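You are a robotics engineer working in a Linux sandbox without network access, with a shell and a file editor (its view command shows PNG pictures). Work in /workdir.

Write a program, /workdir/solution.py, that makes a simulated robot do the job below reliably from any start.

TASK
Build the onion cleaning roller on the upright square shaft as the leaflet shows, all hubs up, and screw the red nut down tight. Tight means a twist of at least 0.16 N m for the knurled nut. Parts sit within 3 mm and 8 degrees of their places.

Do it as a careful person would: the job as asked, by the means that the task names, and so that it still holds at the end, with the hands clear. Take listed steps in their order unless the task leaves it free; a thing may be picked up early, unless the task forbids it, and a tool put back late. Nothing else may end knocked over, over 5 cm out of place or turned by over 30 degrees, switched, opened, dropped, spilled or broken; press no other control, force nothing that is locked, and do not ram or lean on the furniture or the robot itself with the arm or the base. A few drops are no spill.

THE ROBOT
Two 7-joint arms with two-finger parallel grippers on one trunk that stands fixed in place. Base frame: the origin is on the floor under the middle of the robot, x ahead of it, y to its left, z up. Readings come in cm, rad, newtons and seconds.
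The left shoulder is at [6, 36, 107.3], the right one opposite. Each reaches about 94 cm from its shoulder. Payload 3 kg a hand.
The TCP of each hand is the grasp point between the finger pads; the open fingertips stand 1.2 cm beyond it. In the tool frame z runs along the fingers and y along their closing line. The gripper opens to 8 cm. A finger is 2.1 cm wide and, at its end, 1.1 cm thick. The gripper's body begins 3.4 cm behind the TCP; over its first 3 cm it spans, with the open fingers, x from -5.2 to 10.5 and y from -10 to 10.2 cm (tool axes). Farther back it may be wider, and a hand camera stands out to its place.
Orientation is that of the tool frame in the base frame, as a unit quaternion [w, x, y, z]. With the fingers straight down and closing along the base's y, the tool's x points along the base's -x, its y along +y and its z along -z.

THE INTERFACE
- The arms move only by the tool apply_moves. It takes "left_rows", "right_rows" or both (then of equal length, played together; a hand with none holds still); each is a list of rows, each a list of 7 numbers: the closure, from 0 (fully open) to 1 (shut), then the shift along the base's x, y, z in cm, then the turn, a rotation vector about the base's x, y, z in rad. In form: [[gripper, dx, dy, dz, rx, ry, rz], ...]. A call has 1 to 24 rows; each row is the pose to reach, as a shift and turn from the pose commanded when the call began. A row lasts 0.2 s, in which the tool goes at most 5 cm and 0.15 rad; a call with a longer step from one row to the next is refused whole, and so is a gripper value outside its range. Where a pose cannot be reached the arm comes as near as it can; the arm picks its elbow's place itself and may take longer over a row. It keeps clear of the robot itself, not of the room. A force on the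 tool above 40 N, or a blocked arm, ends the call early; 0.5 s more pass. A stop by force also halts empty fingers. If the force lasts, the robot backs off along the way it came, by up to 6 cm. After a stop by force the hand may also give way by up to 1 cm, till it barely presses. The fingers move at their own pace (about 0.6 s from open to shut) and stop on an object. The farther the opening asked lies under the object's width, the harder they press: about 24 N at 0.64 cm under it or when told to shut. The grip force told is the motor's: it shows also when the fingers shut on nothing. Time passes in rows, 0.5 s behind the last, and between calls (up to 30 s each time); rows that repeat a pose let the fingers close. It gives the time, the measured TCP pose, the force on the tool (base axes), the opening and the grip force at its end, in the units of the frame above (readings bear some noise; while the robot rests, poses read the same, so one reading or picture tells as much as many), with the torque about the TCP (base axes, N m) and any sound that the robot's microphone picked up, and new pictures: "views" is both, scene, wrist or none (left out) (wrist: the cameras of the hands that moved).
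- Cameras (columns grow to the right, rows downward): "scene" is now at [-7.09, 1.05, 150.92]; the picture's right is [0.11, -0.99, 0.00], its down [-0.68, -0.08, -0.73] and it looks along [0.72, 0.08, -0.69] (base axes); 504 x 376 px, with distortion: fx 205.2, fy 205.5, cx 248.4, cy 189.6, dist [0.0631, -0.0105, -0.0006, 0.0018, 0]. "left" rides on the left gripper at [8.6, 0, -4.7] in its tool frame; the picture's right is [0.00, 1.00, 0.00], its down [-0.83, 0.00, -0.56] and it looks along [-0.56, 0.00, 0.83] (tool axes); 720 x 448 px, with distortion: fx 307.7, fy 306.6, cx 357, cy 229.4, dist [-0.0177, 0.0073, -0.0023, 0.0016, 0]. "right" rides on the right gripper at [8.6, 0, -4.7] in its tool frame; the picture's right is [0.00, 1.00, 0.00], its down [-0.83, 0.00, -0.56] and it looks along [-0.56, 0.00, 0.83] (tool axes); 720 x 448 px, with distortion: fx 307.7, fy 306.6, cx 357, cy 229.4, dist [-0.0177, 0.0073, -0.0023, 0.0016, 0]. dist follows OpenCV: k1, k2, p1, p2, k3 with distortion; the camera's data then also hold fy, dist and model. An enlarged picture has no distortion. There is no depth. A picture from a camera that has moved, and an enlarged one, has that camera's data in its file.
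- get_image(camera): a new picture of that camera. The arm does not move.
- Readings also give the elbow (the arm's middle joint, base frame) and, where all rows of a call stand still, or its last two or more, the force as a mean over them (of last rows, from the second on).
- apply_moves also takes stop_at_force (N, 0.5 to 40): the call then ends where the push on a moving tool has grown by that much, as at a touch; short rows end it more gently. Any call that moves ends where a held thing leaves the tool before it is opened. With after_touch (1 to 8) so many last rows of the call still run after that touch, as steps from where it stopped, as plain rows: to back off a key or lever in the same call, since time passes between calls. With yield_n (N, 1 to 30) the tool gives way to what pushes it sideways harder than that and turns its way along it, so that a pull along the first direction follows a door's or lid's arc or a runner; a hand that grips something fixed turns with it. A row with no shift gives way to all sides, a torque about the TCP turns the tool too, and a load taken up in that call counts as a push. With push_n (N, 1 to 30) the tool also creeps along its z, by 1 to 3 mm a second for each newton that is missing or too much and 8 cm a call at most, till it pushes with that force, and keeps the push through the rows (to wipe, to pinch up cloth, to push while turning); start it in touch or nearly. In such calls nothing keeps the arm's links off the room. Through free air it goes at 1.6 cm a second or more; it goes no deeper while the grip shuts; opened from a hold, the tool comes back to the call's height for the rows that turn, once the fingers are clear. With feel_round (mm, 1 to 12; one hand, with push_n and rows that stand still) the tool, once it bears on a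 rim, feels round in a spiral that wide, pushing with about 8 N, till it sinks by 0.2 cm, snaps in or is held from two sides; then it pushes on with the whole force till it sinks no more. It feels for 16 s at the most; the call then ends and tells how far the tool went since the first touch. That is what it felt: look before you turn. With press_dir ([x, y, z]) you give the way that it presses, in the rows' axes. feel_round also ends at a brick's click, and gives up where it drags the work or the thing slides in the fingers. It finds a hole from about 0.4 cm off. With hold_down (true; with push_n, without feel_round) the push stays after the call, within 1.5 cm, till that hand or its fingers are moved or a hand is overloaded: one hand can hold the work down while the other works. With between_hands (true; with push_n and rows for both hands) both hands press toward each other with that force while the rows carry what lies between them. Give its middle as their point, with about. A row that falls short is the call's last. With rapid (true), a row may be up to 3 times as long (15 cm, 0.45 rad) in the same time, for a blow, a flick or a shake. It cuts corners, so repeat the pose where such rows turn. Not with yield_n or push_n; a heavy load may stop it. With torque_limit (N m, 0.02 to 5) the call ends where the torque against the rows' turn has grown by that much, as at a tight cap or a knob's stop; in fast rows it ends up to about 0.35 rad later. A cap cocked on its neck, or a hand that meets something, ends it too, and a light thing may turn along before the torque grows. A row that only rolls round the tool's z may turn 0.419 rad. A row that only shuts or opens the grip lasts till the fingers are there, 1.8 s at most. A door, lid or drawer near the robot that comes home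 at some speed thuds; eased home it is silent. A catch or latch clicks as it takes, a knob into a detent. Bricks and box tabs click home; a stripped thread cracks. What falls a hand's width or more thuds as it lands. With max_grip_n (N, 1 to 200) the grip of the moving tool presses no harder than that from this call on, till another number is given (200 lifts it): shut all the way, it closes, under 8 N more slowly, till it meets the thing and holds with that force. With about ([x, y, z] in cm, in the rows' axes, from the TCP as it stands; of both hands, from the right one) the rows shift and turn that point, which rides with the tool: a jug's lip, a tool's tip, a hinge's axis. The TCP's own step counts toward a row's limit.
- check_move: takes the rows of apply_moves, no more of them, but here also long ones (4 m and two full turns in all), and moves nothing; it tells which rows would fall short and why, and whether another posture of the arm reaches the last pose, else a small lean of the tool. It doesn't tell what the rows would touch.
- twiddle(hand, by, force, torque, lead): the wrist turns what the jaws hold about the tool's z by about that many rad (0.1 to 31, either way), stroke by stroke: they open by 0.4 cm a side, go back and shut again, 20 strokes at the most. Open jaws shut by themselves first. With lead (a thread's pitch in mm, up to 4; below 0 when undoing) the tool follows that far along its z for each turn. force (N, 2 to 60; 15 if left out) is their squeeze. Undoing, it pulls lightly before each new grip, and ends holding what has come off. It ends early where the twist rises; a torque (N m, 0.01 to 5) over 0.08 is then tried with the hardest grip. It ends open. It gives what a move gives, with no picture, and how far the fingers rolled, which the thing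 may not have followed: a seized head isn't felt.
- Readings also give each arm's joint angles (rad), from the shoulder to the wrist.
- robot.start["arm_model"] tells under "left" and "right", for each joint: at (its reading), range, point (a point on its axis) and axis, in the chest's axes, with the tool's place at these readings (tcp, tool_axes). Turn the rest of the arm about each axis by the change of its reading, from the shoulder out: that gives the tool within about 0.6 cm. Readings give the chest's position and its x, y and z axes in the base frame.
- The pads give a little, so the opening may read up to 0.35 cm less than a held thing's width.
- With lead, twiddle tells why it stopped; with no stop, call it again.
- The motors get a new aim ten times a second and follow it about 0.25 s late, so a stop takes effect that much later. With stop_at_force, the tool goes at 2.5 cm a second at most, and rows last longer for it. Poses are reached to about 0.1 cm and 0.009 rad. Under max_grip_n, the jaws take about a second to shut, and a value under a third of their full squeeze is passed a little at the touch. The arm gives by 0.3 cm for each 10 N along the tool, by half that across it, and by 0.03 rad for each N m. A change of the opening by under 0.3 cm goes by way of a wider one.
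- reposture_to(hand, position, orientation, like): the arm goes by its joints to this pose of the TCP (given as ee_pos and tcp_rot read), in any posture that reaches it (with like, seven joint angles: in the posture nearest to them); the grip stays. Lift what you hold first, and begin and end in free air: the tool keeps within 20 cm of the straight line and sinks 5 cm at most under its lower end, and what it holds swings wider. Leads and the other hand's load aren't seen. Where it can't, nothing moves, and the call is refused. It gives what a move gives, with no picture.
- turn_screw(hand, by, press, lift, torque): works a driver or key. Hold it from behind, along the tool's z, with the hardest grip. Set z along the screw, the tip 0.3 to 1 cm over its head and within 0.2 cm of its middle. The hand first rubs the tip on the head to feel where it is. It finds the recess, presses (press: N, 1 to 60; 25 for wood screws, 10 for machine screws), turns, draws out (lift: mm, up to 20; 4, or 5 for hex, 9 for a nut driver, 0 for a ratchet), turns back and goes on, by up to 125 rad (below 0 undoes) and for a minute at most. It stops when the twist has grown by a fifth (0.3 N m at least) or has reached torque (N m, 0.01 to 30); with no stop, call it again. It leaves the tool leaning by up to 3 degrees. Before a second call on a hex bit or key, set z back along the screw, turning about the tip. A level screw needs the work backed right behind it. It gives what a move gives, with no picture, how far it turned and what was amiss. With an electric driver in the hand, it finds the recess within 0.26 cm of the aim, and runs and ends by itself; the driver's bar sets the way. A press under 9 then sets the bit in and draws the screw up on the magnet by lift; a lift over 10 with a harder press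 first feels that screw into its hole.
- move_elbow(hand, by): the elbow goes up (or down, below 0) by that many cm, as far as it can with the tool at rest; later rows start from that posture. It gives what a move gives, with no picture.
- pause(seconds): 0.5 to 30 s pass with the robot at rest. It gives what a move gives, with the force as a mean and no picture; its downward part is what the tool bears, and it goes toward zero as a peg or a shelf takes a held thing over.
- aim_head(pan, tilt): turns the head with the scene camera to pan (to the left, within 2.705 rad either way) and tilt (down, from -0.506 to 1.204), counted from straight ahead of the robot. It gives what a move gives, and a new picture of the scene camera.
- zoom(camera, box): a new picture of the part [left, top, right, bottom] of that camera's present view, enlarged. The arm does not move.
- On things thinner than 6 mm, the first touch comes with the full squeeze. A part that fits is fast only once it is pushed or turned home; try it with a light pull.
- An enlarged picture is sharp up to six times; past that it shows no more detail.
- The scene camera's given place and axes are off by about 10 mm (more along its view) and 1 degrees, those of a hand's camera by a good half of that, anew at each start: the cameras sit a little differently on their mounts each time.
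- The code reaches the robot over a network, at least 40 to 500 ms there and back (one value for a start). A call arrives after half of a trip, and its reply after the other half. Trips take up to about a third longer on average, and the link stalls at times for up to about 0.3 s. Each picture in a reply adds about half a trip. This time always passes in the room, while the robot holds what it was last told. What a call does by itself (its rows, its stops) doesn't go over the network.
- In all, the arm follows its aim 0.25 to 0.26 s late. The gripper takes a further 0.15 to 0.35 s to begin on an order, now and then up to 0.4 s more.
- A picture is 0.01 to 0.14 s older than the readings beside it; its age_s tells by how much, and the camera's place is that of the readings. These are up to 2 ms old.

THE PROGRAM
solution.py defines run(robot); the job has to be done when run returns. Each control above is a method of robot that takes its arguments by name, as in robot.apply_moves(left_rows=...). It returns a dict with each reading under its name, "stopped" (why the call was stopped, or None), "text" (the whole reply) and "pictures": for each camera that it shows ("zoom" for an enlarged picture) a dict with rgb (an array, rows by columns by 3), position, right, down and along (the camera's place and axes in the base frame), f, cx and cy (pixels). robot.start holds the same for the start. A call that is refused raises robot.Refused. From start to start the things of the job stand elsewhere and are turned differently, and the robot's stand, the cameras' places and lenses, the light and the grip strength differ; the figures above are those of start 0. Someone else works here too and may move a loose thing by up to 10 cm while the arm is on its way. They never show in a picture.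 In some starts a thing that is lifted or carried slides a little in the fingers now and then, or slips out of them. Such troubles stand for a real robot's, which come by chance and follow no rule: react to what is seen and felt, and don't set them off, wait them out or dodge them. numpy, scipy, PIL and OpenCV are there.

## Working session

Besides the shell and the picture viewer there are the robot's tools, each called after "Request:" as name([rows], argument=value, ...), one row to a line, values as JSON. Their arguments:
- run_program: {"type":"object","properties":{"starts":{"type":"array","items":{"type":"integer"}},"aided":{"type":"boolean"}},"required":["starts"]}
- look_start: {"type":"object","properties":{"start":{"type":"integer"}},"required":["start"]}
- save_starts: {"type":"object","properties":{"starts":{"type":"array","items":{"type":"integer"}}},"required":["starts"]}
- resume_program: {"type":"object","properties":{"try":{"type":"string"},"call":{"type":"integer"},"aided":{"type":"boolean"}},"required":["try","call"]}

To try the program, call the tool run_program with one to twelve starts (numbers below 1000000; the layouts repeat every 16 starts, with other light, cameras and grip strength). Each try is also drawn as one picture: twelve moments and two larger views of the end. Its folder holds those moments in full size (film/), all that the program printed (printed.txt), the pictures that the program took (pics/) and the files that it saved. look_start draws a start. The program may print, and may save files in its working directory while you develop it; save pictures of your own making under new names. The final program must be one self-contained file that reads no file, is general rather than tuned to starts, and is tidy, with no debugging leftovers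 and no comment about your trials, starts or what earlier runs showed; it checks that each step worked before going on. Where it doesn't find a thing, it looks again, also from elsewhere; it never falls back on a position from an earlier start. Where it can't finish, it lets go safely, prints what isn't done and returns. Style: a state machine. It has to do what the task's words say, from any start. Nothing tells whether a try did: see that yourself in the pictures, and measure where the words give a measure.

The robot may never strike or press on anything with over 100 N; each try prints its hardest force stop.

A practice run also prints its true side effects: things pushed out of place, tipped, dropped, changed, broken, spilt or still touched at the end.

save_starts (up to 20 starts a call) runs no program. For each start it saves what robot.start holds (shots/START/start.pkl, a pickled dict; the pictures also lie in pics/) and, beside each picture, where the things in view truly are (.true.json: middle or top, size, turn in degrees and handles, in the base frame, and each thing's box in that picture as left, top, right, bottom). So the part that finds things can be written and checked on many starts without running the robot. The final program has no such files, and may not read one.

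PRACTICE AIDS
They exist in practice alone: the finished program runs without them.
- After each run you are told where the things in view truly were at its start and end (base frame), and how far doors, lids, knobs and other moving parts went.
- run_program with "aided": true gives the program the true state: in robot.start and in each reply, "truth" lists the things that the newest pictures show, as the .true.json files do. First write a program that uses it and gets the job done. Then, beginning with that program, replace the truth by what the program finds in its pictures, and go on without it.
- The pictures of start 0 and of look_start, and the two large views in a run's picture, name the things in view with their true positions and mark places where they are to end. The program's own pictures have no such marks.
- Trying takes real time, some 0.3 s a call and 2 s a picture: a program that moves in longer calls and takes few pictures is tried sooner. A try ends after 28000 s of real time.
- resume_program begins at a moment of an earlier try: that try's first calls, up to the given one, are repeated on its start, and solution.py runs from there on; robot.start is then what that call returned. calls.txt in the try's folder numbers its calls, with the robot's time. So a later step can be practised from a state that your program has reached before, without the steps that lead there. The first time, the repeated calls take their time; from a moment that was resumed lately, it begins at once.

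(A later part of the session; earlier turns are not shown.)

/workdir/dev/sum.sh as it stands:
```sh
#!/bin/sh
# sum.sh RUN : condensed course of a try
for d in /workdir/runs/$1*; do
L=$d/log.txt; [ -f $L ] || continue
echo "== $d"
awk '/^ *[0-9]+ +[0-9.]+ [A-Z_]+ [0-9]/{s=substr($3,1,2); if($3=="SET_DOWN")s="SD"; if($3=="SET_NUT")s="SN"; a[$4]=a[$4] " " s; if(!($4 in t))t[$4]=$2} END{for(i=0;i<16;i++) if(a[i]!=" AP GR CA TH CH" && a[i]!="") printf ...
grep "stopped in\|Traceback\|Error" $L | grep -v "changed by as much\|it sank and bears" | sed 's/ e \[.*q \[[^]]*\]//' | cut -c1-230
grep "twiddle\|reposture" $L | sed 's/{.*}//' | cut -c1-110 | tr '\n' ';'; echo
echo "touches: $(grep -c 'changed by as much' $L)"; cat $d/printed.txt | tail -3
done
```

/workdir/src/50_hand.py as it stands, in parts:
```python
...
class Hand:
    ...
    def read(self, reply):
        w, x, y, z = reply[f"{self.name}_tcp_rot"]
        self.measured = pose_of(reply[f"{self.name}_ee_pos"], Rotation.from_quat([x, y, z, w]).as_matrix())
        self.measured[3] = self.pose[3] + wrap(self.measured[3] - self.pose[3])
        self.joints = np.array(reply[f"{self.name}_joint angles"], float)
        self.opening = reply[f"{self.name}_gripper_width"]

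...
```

Request:
run_program(starts=[62,47,40,41,52,43,14,44], aided=true)

```text
start 62: the program ran to its end; ended at 1209 s after 376 calls; force stops 0; side effects: star disc1 on the floor; picture: runs/025_start62/film.png
truly, at the start (base frame, cm): ball bearing middle [62.8, -30.9, 74.6], turned -138.0 degrees; end flange middle [54.2, -25.4, 74.6], turned -162.0 degrees; blue star middle [77.7, -13.8, 74.9], turned -171.0 degrees; white spacer middle [54.5, -15.1, 74.5], turned 172.0 degrees; yellow star middle [90.2, -11.4, 74.9], turned -164.0 degrees; white spacer middle [48.1, -10.7, 74.5], turned 163.0 degrees; blue star middle [91.9, -25.3, 74.9], turned -162.0 degrees; white spacer middle [40.9, -8.5, 74.5], turned -168.0 degrees; yellow star middle [92.8, -43.6, 74.9], turned -179.0 degrees; white spacer middle [31.8, -10.9, 74.5], turned 169.0 degrees; blue star middle [80.9, -28.7, 74.9], turned 180.0 degrees; end flange middle [44.2, -27.2, 74.6], turned -161.0 degrees; ball bearing middle [44.0, -17.8, 74.6], turned -173.0 degrees; white spacer middle [37.4, -17.7, 74.5], turned 169.0 degrees; drive pulley middle [33.9, -38.4, 74.8], turned 167.0 degrees; knurled nut middle [36.0, -25.7, 74.8], turned -6.0 degrees
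truly, at the end (base frame, cm): ball bearing middle [64.0, -17.5, 77.0], turned -116.0 degrees; end flange middle [64.0, -17.5, 78.2], turned -179.0 degrees; blue star middle [64.0, -17.5, 79.8], turned -180.0 degrees; white spacer middle [64.0, -17.4, 81.2], turned 171.0 degrees; yellow star middle [64.0, -17.6, 88.4], turned -180.0 degrees; white spacer middle [64.0, -17.5, 84.1], turned 164.0 degrees; blue star middle [64.0, -17.5, 91.3], turned -90.0 degrees; white spacer middle [64.0, -17.5, 87.0], turned 168.0 degrees; yellow star middle [64.0, -17.5, 82.7], turned -180.0 degrees; white spacer middle [31.8, -10.9, 74.5], turned 169.0 degrees; blue star middle [64.0, -17.5, 85.5], turned 180.0 degrees; end flange middle [137.8, -28.7, 0.6], turned 145.0 degrees; ball bearing middle [44.0, -17.8, 74.6], turned -173.0 degrees; white spacer middle [64.0, -17.5, 89.9], turned -170.0 degrees; drive pulley middle [33.9, -38.4, 74.8], turned 167.0 degrees; knurled nut middle [36.0, -25.7, 74.8], turned -6.0 degrees
Not done: survey did not succeed. Still to fit: end flange, ball bearing, white spacer, drive pulley, knurled nut.
calls 376 sim 1209.3 real 1456 cpu 439

start 47: the program ran to its end; ended at 1093 s after 372 calls; force stops 0; side effects: none; picture: runs/025_start47/film.png
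truly, at the start (base frame, cm): ball bearing middle [69.3, 2.6, 74.6], turned -80.0 degrees; end flange middle [80.1, 7.8, 74.6], turned -104.0 degrees; blue star middle [63.0, 27.5, 74.9], turned -75.0 degrees; white spacer middle [61.0, 3.9, 74.5], turned -94.0 degrees; yellow star middle [63.6, 39.0, 74.9], turned -98.0 degrees; white spacer middle [58.9, -2.2, 74.5], turned -103.0 degrees; blue star middle [75.5, 41.2, 74.9], turned -85.0 degrees; white spacer middle [58.4, -9.5, 74.5], turned -86.0 degrees; yellow star middle [90.3, 43.8, 74.9], turned -68.0 degrees; white spacer middle [59.2, -18.6, 74.5], turned -91.0 degrees; blue star middle [74.9, 25.1, 74.9], turned -97.0 degrees; end flange middle [78.1, -4.6, 74.6], turned -112.0 degrees; ball bearing middle [70.5, -9.1, 74.6], turned -96.0 degrees; white spacer middle [68.5, -16.4, 74.5], turned -115.0 degrees; drive pulley middle [86.5, -18.1, 74.8], turned -88.0 degrees; knurled nut middle [74.4, -17.7, 74.8], turned 86.0 degrees
truly, at the end (base frame, cm): ball bearing middle [67.6, 14.0, 77.0], turned -77.0 degrees; end flange middle [67.5, 14.0, 92.8], turned -91.0 degrees; blue star middle [67.5, 14.0, 85.5], turned -90.0 degrees; white spacer middle [67.4, 14.0, 81.2], turned -75.0 degrees; yellow star middle [67.5, 14.0, 82.7], turned 178.0 degrees; white spacer middle [67.5, 14.0, 84.1], turned -75.0 degrees; blue star middle [67.5, 14.0, 91.3], turned -90.0 degrees; white spacer middle [67.5, 14.0, 87.0], turned -66.0 degrees; yellow star middle [67.5, 14.0, 88.4], turned -90.0 degrees; blue star middle [67.5, 14.0, 79.8], turned -90.0 degrees; end flange middle [67.5, 14.0, 78.2], turned -90.0 degrees; ball bearing middle [67.5, 14.0, 94.1], turned -73.0 degrees; white spacer middle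 [67.5, 14.0, 89.9], turned -69.0 degrees; drive pulley middle [67.5, 14.0, 96.6], turned -90.0 degrees; knurled nut middle [67.5, 14.0, 98.2], turned 132.0 degrees
calls 372 sim 1092.6 real 1211 cpu 185

start 40: the program ran to its end; ended at 982 s after 334 calls; force stops 0; side effects: none; picture: runs/025_start40/film.png
truly, at the start (base frame, cm): ball bearing middle [72.1, -10.1, 74.6], turned -94.0 degrees; end flange middle [80.4, -7.9, 74.6], turned -110.0 degrees; blue star middle [61.1, 16.5, 74.9], turned -75.0 degrees; white spacer middle [61.0, -6.0, 74.5], turned -63.0 degrees; yellow star middle [62.9, 30.0, 74.9], turned -76.0 degrees; white spacer middle [59.9, -12.4, 74.5], turned -98.0 degrees; blue star middle [75.4, 31.0, 74.9], turned -81.0 degrees; white spacer middle [61.2, -20.8, 74.5], turned -130.0 degrees; yellow star middle [94.1, 31.0, 74.9], turned -76.0 degrees; white spacer middle [59.8, -27.4, 74.5], turned -92.0 degrees; blue star middle [76.8, 19.5, 74.9], turned -95.0 degrees; end flange middle [80.1, -17.5, 74.6], turned -100.0 degrees; ball bearing middle [68.7, -17.4, 74.6], turned -106.0 degrees; white spacer middle [73.3, -24.4, 74.5], turned -86.0 degrees; drive pulley middle [90.6, -25.8, 74.8], turned -75.0 degrees; knurled nut middle [80.5, -26.7, 74.8], turned 95.0 degrees
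truly, at the end (base frame, cm): ball bearing middle [67.5, 4.1, 77.0], turned -70.0 degrees; end flange middle [67.5, 4.0, 78.2], turned -92.0 degrees; blue star middle [67.5, 4.0, 79.8], turned -90.0 degrees; yellow star middle [67.5, 4.0, 82.7], turned -90.0 degrees; white spacer middle [67.4, 4.0, 84.1], turned -76.0 degrees; blue star middle [67.5, 4.0, 91.3], turned -90.0 degrees; white spacer middle [67.5, 4.0, 87.0], turned -108.0 degrees; yellow star middle [67.5, 4.1, 88.4], turned -90.0 degrees; white spacer middle [67.5, 4.0, 95.2], turned -72.0 degrees; blue star middle [67.4, 4.0, 85.5], turned -90.0 degrees; end flange middle [67.5, 4.0, 92.8], turned -90.0 degrees; ball bearing middle [67.5, 4.0, 94.1], turned -83.0 degrees; white spacer middle [67.5, 4.0, 89.9], turned -65.0 degrees; drive pulley middle [67.5, 4.0, 96.6], turned -89.0 degrees; knurled nut middle [67.5, 4.0, 98.2], turned 120.0 degrees
calls 334 sim 981.9 real 1089 cpu 159

start 41: the program ran to its end; ended at 856 s after 299 calls; force stops 0; side effects: none; picture: runs/025_start41/film.png
truly, at the start (base frame, cm): ball bearing middle [70.5, -7.1, 74.6], turned -86.0 degrees; end flange middle [80.3, -3.9, 74.6], turned -87.0 degrees; blue star middle [62.5, 16.7, 74.9], turned -78.0 degrees; white spacer middle [60.4, -8.0, 74.5], turned -89.0 degrees; yellow star middle [62.7, 28.5, 74.9], turned -89.0 degrees; white spacer middle [59.8, -14.2, 74.5], turned -99.0 degrees; blue star middle [74.6, 30.0, 74.9], turned -94.0 degrees; white spacer middle [63.2, -20.4, 74.5], turned -65.0 degrees; yellow star middle [91.6, 34.3, 74.9], turned -75.0 degrees; white spacer middle [60.7, -28.2, 74.5], turned -83.0 degrees; blue star middle [81.0, 7.2, 74.9],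 turned -68.0 degrees; end flange middle [77.8, -13.4, 74.6], turned -80.0 degrees; ball bearing middle [69.2, -16.3, 74.6], turned -81.0 degrees; white spacer middle [76.2, -22.8, 74.5], turned -94.0 degrees; drive pulley middle [86.0, -26.0, 74.8], turned -63.0 degrees; knurled nut middle [74.4, -29.6, 74.8], turned 67.0 degrees
truly, at the end (base frame, cm): ball bearing middle [67.5, 4.0, 77.0], turned -83.0 degrees; end flange middle [67.5, 4.0, 78.2], turned -90.0 degrees; blue star middle [67.5, 4.0, 79.8], turned -91.0 degrees; white spacer middle [67.5, 4.0, 81.2], turned -90.0 degrees; yellow star middle [67.5, 4.0, 82.7], turned -90.0 degrees; white spacer middle [67.5, 4.0, 84.1], turned -76.0 degrees; blue star middle [67.5, 4.0, 91.3], turned -90.0 degrees; white spacer middle [67.5, 4.0, 87.0], turned -45.0 degrees; yellow star middle [67.5, 4.0, 88.4], turned -90.0 degrees; white spacer middle [67.5, 4.0, 95.2], turned -61.0 degrees; blue star middle [67.5, 4.0, 85.5], turned -90.0 degrees; end flange middle [67.5, 4.0, 92.8], turned -91.0 degrees; ball bearing middle [67.5, 4.0, 94.1], turned -59.0 degrees; white spacer middle [67.5, 4.1, 89.9], turned -72.0 degrees; drive pulley middle [67.5, 4.0, 96.6], turned 0.0 degrees; knurled nut middle [67.5, 4.0, 98.2], turned 92.0 degrees
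calls 299 sim 855.4 real 944 cpu 130

start 52: the program ran to its end; ended at 865 s after 304 calls; force stops 0; side effects: none; picture: runs/025_start52/film.png
truly, at the start (base frame, cm): ball bearing middle [69.5, -8.4, 74.6], turned -95.0 degrees; end flange middle [80.6, -4.9, 74.6], turned -79.0 degrees; blue star middle [62.9, 17.9, 74.9], turned -77.0 degrees; white spacer middle [58.5, -1.8, 74.5], turned -100.0 degrees; yellow star middle [63.3, 34.4, 74.9], turned -77.0 degrees; white spacer middle [63.2, -14.8, 74.5], turned -109.0 degrees; blue star middle [75.2, 30.9, 74.9], turned -77.0 degrees; white spacer middle [58.4, -21.3, 74.5], turned -101.0 degrees; yellow star middle [89.0, 34.9, 74.9], turned -92.0 degrees; white spacer middle [60.1, -28.1, 74.5], turned -86.0 degrees; blue star middle [78.6, 19.7, 74.9], turned -89.0 degrees; end flange middle [80.0, -20.0, 74.6], turned -102.0 degrees; ball bearing middle [71.5, -17.4, 74.6], turned -65.0 degrees; white spacer middle [70.2, -27.3, 74.5], turned -116.0 degrees; drive pulley middle [90.8, -24.3, 74.8], turned -101.0 degrees; knurled nut middle [82.4, -27.9, 74.8], turned 58.0 degrees
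truly, at the end (base frame, cm): ball bearing middle [67.5, 4.0, 77.0], turned -94.0 degrees; end flange middle [67.5, 4.0, 78.2], turned -90.0 degrees; blue star middle [67.5, 4.0, 79.8], turned -90.0 degrees; yellow star middle [67.5, 4.0, 82.7], turned -90.0 degrees; white spacer middle [67.5, 4.1, 84.1], turned -84.0 degrees; blue star middle [67.5, 4.0, 91.3], turned -90.0 degrees; white spacer middle [67.6, 4.0, 87.0], turned -78.0 degrees; yellow star middle [67.5, 4.0, 88.4], turned -90.0 degrees; white spacer middle [67.5, 4.0, 95.2], turned -63.0 degrees; blue star middle [67.5, 4.0, 85.5], turned -90.0 degrees; end flange middle [67.5, 4.0, 92.8], turned -90.0 degrees; ball bearing middle [67.5, 4.0, 94.1], turned -42.0 degrees; white spacer middle [67.5, 4.0, 89.9], turned -95.0 degrees; drive pulley middle [67.5, 4.0, 96.6], turned -89.0 degrees; knurled nut middle [67.5, 4.0, 98.2], turned 81.0 degrees
calls 304 sim 865.4 real 1001 cpu 138

start 43: the program ran to its end; ended at 930 s after 293 calls; force stops 0; side effects: none; picture: runs/025_start43/film.png
truly, at the start (base frame, cm): ball bearing middle [72.8, -7.5, 74.6], turned -89.0 degrees; end flange middle [81.4, -2.2, 74.6], turned -94.0 degrees; blue star middle [62.9, 17.6, 74.9], turned -70.0 degrees; white spacer middle [64.8, -7.2, 74.5], turned -80.0 degrees; yellow star middle [63.7, 34.1, 74.9], turned -93.0 degrees; white spacer middle [58.9, -14.7, 74.5], turned -80.0 degrees; blue star middle [75.4, 31.9, 74.9], turned -77.0 degrees; white spacer middle [61.2, -20.7, 74.5], turned -94.0 degrees; yellow star middle [92.7, 34.3, 74.9], turned -85.0 degrees; white spacer middle [62.5, -28.9, 74.5], turned -88.0 degrees; blue star middle [77.5, 20.4, 74.9], turned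 -95.0 degrees; end flange middle [81.3, -15.7, 74.6], turned -122.0 degrees; ball bearing middle [70.2, -17.7, 74.6], turned -103.0 degrees; white spacer middle [68.9, -28.8, 74.5], turned -127.0 degrees; drive pulley middle [89.5, -26.8, 74.8], turned -110.0 degrees; knurled nut middle [79.5, -27.0, 74.8], turned 121.0 degrees
truly, at the end (base frame, cm): ball bearing middle [67.5, 4.0, 77.0], turned -107.0 degrees; end flange middle [67.5, 4.0, 78.2], turned -90.0 degrees; blue star middle [67.5, 4.0, 79.8], turned -90.0 degrees; white spacer middle [67.5, 4.1, 81.2], turned -78.0 degrees; yellow star middle [67.5, 4.0, 82.7], turned -90.0 degrees; white spacer middle [67.5, 4.0, 84.1], turned -57.0 degrees; blue star middle [67.5, 4.1, 91.3], turned -90.0 degrees; white spacer middle [67.5, 4.0, 87.0], turned -71.0 degrees; yellow star middle [67.5, 4.0, 88.4], turned -90.0 degrees; white spacer middle [67.5, 4.0, 95.2], turned -66.0 degrees; blue star middle [67.5, 4.0, 85.5], turned -90.0 degrees; end flange middle [67.5, 4.0, 92.8], turned -90.0 degrees; ball bearing middle [67.5, 4.0, 94.1], turned -80.0 degrees; white spacer middle [67.5, 4.0, 89.9], turned -104.0 degrees; drive pulley middle [67.5, 4.0, 96.6], turned -90.0 degrees; knurled nut middle [67.5, 4.0, 98.2], turned 148.0 degrees
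calls 293 sim 929.3 real 978 cpu 129

start 14: the program ran to its end; ended at 1209 s after 337 calls; force stops 0; side effects: none; picture: runs/025_start14/film.png
truly, at the start (base frame, cm): ball bearing middle [62.8, -30.9, 74.6], turned -138.0 degrees; end flange middle [54.2, -25.4, 74.6], turned -162.0 degrees; blue star middle [77.7, -13.8, 74.9], turned -171.0 degrees; white spacer middle [54.5, -15.1, 74.5], turned 172.0 degrees; yellow star middle [90.2, -11.4, 74.9], turned -164.0 degrees; white spacer middle [48.1, -10.7, 74.5], turned 163.0 degrees; blue star middle [91.9, -25.3, 74.9], turned -162.0 degrees; white spacer middle [40.9, -8.5, 74.5], turned -168.0 degrees; yellow star middle [92.8, -43.6, 74.9], turned -179.0 degrees; white spacer middle [31.8, -10.9, 74.5], turned 169.0 degrees; blue star middle [80.9, -28.7, 74.9], turned 180.0 degrees; end flange middle [44.2, -27.2, 74.6], turned -161.0 degrees; ball bearing middle [44.0, -17.8, 74.6], turned -173.0 degrees; white spacer middle [37.4, -17.7, 74.5], turned 169.0 degrees; drive pulley middle [33.9, -38.4, 74.8], turned 167.0 degrees; knurled nut middle [36.0, -25.7, 74.8], turned -6.0 degrees
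truly, at the end (base frame, cm): ball bearing middle [63.9, -17.5, 77.0], turned -136.0 degrees; end flange middle [64.0, -17.5, 92.8], turned -179.0 degrees; blue star middle [64.0, -17.5, 79.8], turned -180.0 degrees; white spacer middle [64.0, -17.5, 81.2], turned 151.0 degrees; yellow star middle [64.0, -17.5, 82.7], turned 180.0 degrees; white spacer middle [64.0, -17.5, 84.1], turned 163.0 degrees; blue star middle [64.0, -17.5, 91.3], turned -90.0 degrees; white spacer middle [64.1, -17.5, 87.0], turned 168.0 degrees; yellow star middle [64.0, -17.5, 88.4], turned -180.0 degrees; white spacer middle [64.0, -17.5, 95.2], turned -167.0 degrees; blue star middle [64.0, -17.5, 85.5], turned 180.0 degrees; end flange middle [64.0, -17.5, 78.2], turned 179.0 degrees; ball bearing middle [64.0, -17.5, 94.1], turned -150.0 degrees; white spacer middle [63.9, -17.5, 89.9], turned -168.0 degrees; drive pulley middle [64.0, -17.5, 96.6], turned -180.0 degrees; knurled nut middle [64.0, -17.5, 98.2], turned 68.0 degrees
calls 337 sim 1208.6 real 1332 cpu 252

start 44: the program ran to its end; ended at 830 s after 291 calls; force stops 0; side effects: none; picture: runs/025_start44/film.png
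truly, at the start (base frame, cm): ball bearing middle [68.4, -10.8, 74.6], turned -87.0 degrees; end flange middle [79.4, -2.0, 74.6], turned -93.0 degrees; blue star middle [61.3, 16.3, 74.9], turned -74.0 degrees; white spacer middle [59.7, -4.3, 74.5], turned -114.0 degrees; yellow star middle [62.0, 31.7, 74.9], turned -84.0 degrees; white spacer middle [60.1, -10.8, 74.5], turned -95.0 degrees; blue star middle [73.9, 33.9, 74.9], turned -60.0 degrees; white spacer middle [59.0, -17.8, 74.5], turned -92.0 degrees; yellow star middle [87.7, 34.0, 74.9], turned -101.0 degrees; white spacer middle [61.7, -24.5, 74.5], turned -116.0 degrees; blue star middle [74.5, 20.3, 74.9], turned -94.0 degrees; end flange middle [80.2, -12.5, 74.6], turned -85.0 degrees; ball bearing middle [71.6, -18.6, 74.6], turned -73.0 degrees; white spacer middle [68.3, -24.5, 74.5], turned -98.0 degrees; drive pulley middle [87.6, -27.0, 74.8], turned -57.0 degrees; knurled nut middle [78.9, -27.8, 74.8], turned 112.0 degrees
truly, at the end (base frame, cm): ball bearing middle [67.5, 4.0, 77.0], turned -75.0 degrees; end flange middle [67.5, 4.0, 78.2], turned -90.0 degrees; blue star middle [67.5, 4.0, 79.8], turned -90.0 degrees; white spacer middle [67.6, 4.0, 81.2], turned -96.0 degrees; yellow star middle [67.5, 4.0, 82.7], turned -89.0 degrees; white spacer middle [67.5, 4.1, 84.1], turned -74.0 degrees; blue star middle [67.5, 4.0, 91.3], turned -91.0 degrees; white spacer middle [67.5, 4.0, 87.0], turned -71.0 degrees; yellow star middle [67.5, 4.0, 88.4], turned -90.0 degrees; white spacer middle [67.5, 4.0, 95.2], turned -94.0 degrees; blue star middle [67.5, 4.0, 85.5], turned -90.0 degrees; end flange middle [67.5, 4.0, 92.8], turned -90.0 degrees; ball bearing middle [67.5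, 4.0, 94.1], turned -51.0 degrees; white spacer middle [67.5, 4.0, 89.9], turned -76.0 degrees; drive pulley middle [67.5, 4.0, 96.6], turned -90.0 degrees; knurled nut middle [67.5, 4.0, 98.2], turned 142.0 degrees
calls 291 sim 829.9 real 950 cpu 133
```

```bash
cd /workdir; dev/sum.sh 025 | grep -v "^calls\|twiddle\|^touches" | cut -c1-330; grep -B14 -m3 "left the tool" runs/025_start62/log.txt | grep -v "plan " | tail -14 | cut -c1-260; cat > dev/slips.py <<'E'
import glob,re,sys
for d in sorted(glob.glob('/workdir/runs/0*')):
    if d[14:17]<sys.argv[1]: continue
    try: L=open(d+'/log.txt').read().split('\n')
    except: continue
    st=''
    for i,l in enumerate(L):
        m=re.match(r' *\d+ +[\d.]+ ([A-Z_]+ \d+.*)',l)
        if m: st=m.group(1)
        if 'left the tool' in l:
            m=re.search(r'move (\w+) (\d+) .*?(\[.*?\]).*stopped in row (\d+).*measured one(.*)',l)
            print(d[14:],st,m.group(4)+'/'+m.group(2),m.group(3),m.group(5))
E
python3 dev/slips.py 010
```

```text
== /workdir/runs/025_start14
0(0): FI SU AP GR CA TH CH | 1(102): AP AP GR CA TH CH | 3(187): AP AP GR CA TH CH | 4(235): AP AP DR AP GR CA TH CH | 8(465): AP AP DR DR AP AP DR DR DR AP AP DR AP GR CA TH CH | 11(835): AP SU AP GR CA TH CH | 15(990): AP GR CA SN TI CH | 
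== /workdir/runs/025_start40
0(0): FI SU AP GR CA CA CH SU AP GR CA TH CH | 8(441): AP SU AP AP DR AP GR CA TH CH | 15(782): AP GR CA SN TI CH | 
  42  108.2    move right 17 {} [68.68, 0.85, 104.49] stopped in row 13 (right hand): the held thing left the tool; the commanded pose is now the measured one thud
== /workdir/runs/025_start41
0(0): FI SU AP GR CA TH CH | 15(631): AP GR CA SN TI CH | 
== /workdir/runs/025_start43
0(0): FI SU AP GR CA TH CH | 15(725): AP GR CA SN TI CH | 
== /workdir/runs/025_start44
0(0): FI SU AP GR CA TH CH | 13(568): AP AP GR CA TH CH | 15(630): AP GR CA SN TI CH | 
== /workdir/runs/025_start47
0(0): FI SU AP GR CA TH CH | 1(147): AP AP GR CA CH SU AP AP GR CA TH CH | 5(371): AP GR AP AP AP GR CA TH CH | 11(641): AP SU AP AP DR AP GR CA CA TH CH | 15(868): AP GR CA SN TI CH | 
  70  182.8    move right 4 {} [77.84, -4.27, 79.51] stopped in row 4 (right hand): the held thing left the tool; the commanded pose is now the measured one 
== /workdir/runs/025_start52
0(0): FI SU AP GR CA TH CH | 14(590): AP AP DR AP GR CA TH CH | 15(672): AP GR CA SN TI CH | 
== /workdir/runs/025_start62
0(0): FI SU AP GR CA TH CH | 2(125): AP GR CA CA CH SU AP GR CA TH CH | 4(234): AP AP DR AP AP DR DR AP AP DR DR AP AP DR DR DR AP AP DR DR DR AP AP DR AP GR CA TH CH | 8(919): AP SU AP GR CA TH CH | 11(1034): AP GR CA CA CH SU AP SU AP SU AP SU AP SU AP SU AP SU AP SU AP | 
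  59  145.6    move right 17 {} [72.65, -16.89, 104.44] stopped in row 11 (right hand): the held thing left the tool; the commanded pose is now the measured one thud
 316 1054.5    move right 19 {} [64.15, -17.61, 103.85] stopped in row 17 (right hand): the held thing left the tool; the commanded pose is now the measured one 
   2   14.6    reposture_to  None t: 14.6; 101  241.2    reposture_to  None t: 241.2; 335 1101.3    reposture_to  None t: 1101.3; 375 1207.5    reposture_to  None t: 1207.5;
Not done: survey did not succeed. Still to fit: end flange, ball bearing, white spacer, drive pulley, knurled nut.
  59  145.6    move right 17 {} [72.65, -16.89, 104.44] e [0. 0. 0. 0. 0. 0.] F [-1.1, -2.1, 0.1] w 0.02 q [-0.29  0.6   0.57  1.45  0.3   1.24  1.38] stopped in row 11 (right hand): the held thing left the tool; the commanded pose is now the measured one thud
--
 309 1034.0   colour 1.0
 309 1034.0 APPROACH 11 end flange
 310 1041.2    move right 16 {} [45.09, -27.71, 82.66] e [ 0.03  0.16 -2.84  0.1   0.08  0.17] F [0.4, -0.6, -0.8] w 4.36 q [-0.16  0.15  0.34  2.65  0.13  0.45  0.66]  
 311 1041.2   parts [('knurled', 35.8, -25.7, 1.0), ('end', 44.3, -27.3, 0.85)] 0.2
 311 1041.2   fit end flange place [ 44.09 -27.17  74.  ] moved [-0.18  0.11  0.  ] turn [ 0.    0.   17.32] score 0.74 2.1
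 311 1041.2 GRIP 11 end flange
 312 1045.4    move right 5 {} [44.31, -27.49, 78.22] e [-0.07 -0.01 -2.74  0.03  0.22  0.08] F [-1.2, -0.1, 0.4] w 4.36 q [-0.17  0.29  0.34  2.65  0.02  0.32  0.73]  
 313 1047.3    move right 7 {'stop_at_force': 6} [44.15, -27.28, 75.93] e [ 0.05 -0.02 -2.67  0.03  0.22  0.07] F [0.2, 0.2, 0.6] w 4.36 q [-0.13  0.37  0.29  2.64 -0.01  0.26  0.76]  
 314 1049.0    move right 1 {} [44.15, -27.28, 75.95] e [ 0.05 -0.02 -2.65  0.03  0.22  0.07] F [0.2, 0.2, 0.9] w 2.89 q [-0.14  0.37  0.29  2.64 -0.01  0.26  0.76]  
 315 1050.4    move right 4 {} [44.61, -27.48, 79.25] e [ 0.08  0.06 -2.79  0.02  0.24  0.05] F [-0.2, 0.2, -0.8] w 2.89 q [-0.18  0.26  0.35  2.65  0.04  0.35  0.72]  
 315 1050.4 CARRY 11 end flange
 316 1054.5    move right 19 {} [64.15, -17.61, 103.85] e [0. 0. 0. 0. 0. 0.] F [0.9, 0.0, -0.3] w 0.01 q [-0.14  0.27  0.44  1.83  0.04  1.13  1.19] stopped in row 17 (right hand): the held thing left the tool; the commanded pose is now the measured one 
010_start1 GRIP 0 ball bearing 4/4 [69.86, -9.75, 78.72]  
012_start8 CARRY 0 ball bearing 10/17 [71.9, -10.07, 104.2]  thud
017_start15 CARRY 1 end flange 12/17 [73.97, 9.58, 104.48]  thud
017_start15 CARRY 4 yellow star 7/20 [63.38, 38.85, 99.61]  
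019_start17 CARRY 2 blue star 8/17 [73.57, 16.96, 103.01]  
019_start31 CARRY 8 yellow star 21/22 [67.32, 14.28, 104.08]  thud
019_start7 GRIP 6 blue star 4/4 [81.09, 19.43, 79.75]  
019_start7 CARRY 11 end flange 9/20 [82.91, -16.54, 104.51]  thud
020_start31 CARRY 13 white spacer 21/22 [67.42, 14.11, 102.37]  thud, thud, thud
020_start32 CARRY 1 end flange 8/17 [77.53, -7.67, 102.86]  thud
020_start40 CARRY 5 white spacer 17/18 [67.32, 3.97, 102.3]  thud, thud
020_start47 GRIP 2 blue star 4/4 [75.24, 26.56, 79.71]  
020_start47 GRIP 12 ball bearing 4/4 [70.08, -9.38, 78.89]  
025_start40 CARRY 0 ball bearing 13/17 [68.68, 0.85, 104.49]  thud
025_start47 GRIP 1 end flange 4/4 [77.84, -4.27, 79.51]  
025_start62 CARRY 2 blue star 11/17 [72.65, -16.89, 104.44]  thud
025_start62 CARRY 11 end flange 17/19 [64.15, -17.61, 103.85]  
```

```bash
cd /workdir && ls && wc -l src/*.py && cat build.sh && ls dev && ls -d */ | head -50
```

```text
build.sh
dev
mont.py
pics
runs
shots
solution.py
src
start0
v
  313 src/10_base.py
  215 src/20_parts.py
  183 src/30_arm.py
  149 src/40_plan.py
  104 src/50_hand.py
  567 src/60_job.py
 1531 total
#!/bin/sh
# build.sh [final]
cd /workdir
python3 - "$1" <<'P'
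import sys, glob
s='\n\n'.join(open(f).read().rstrip('\n')+'\n' for f in sorted(glob.glob('src/*.py')))
if sys.argv[1]!='final': s+=open('dev/debug.py').read()
if sys.argv[1] not in ('final',''): s+=open(sys.argv[1]).read()
open('solution.py','w').write(s); compile(s,'solution.py','exec'); print(len(s.splitlines()),'lines')
P
a1.py
a2.py
a3.py
a4.py
a5.py
a6.py
a7.py
a8.py
a9.py
common.py
debug.py
e1.py
e2.py
e3.py
ed.py
geo.py
kin.py
layouts.pkl
lib.py
mock.py
mockall.sh
resume.py
slips.py
stop3.py
sum.sh
t1.py
t10.py
t11.py
t12.py
t13.py
t14.py
t15.py
t16.py
t17.py
t18.py
t19.py
t2.py
t20.py
t21.py
t22.py
t23.py
t24.py
t25.py
t26.py
t3.py
t30.py
t31.py
t32.py
t33.py
t34.py
t35.py
t36.py
t37.py
t38.py
t39.py
t4.py
t40.py
t41.py
t42.py
t43.py
t44.py
t45.py
t5.py
t6.py
t7.py
t8.py
t9.py
x1.py
dev/
pics/
runs/
shots/
src/
start0/
v/
```

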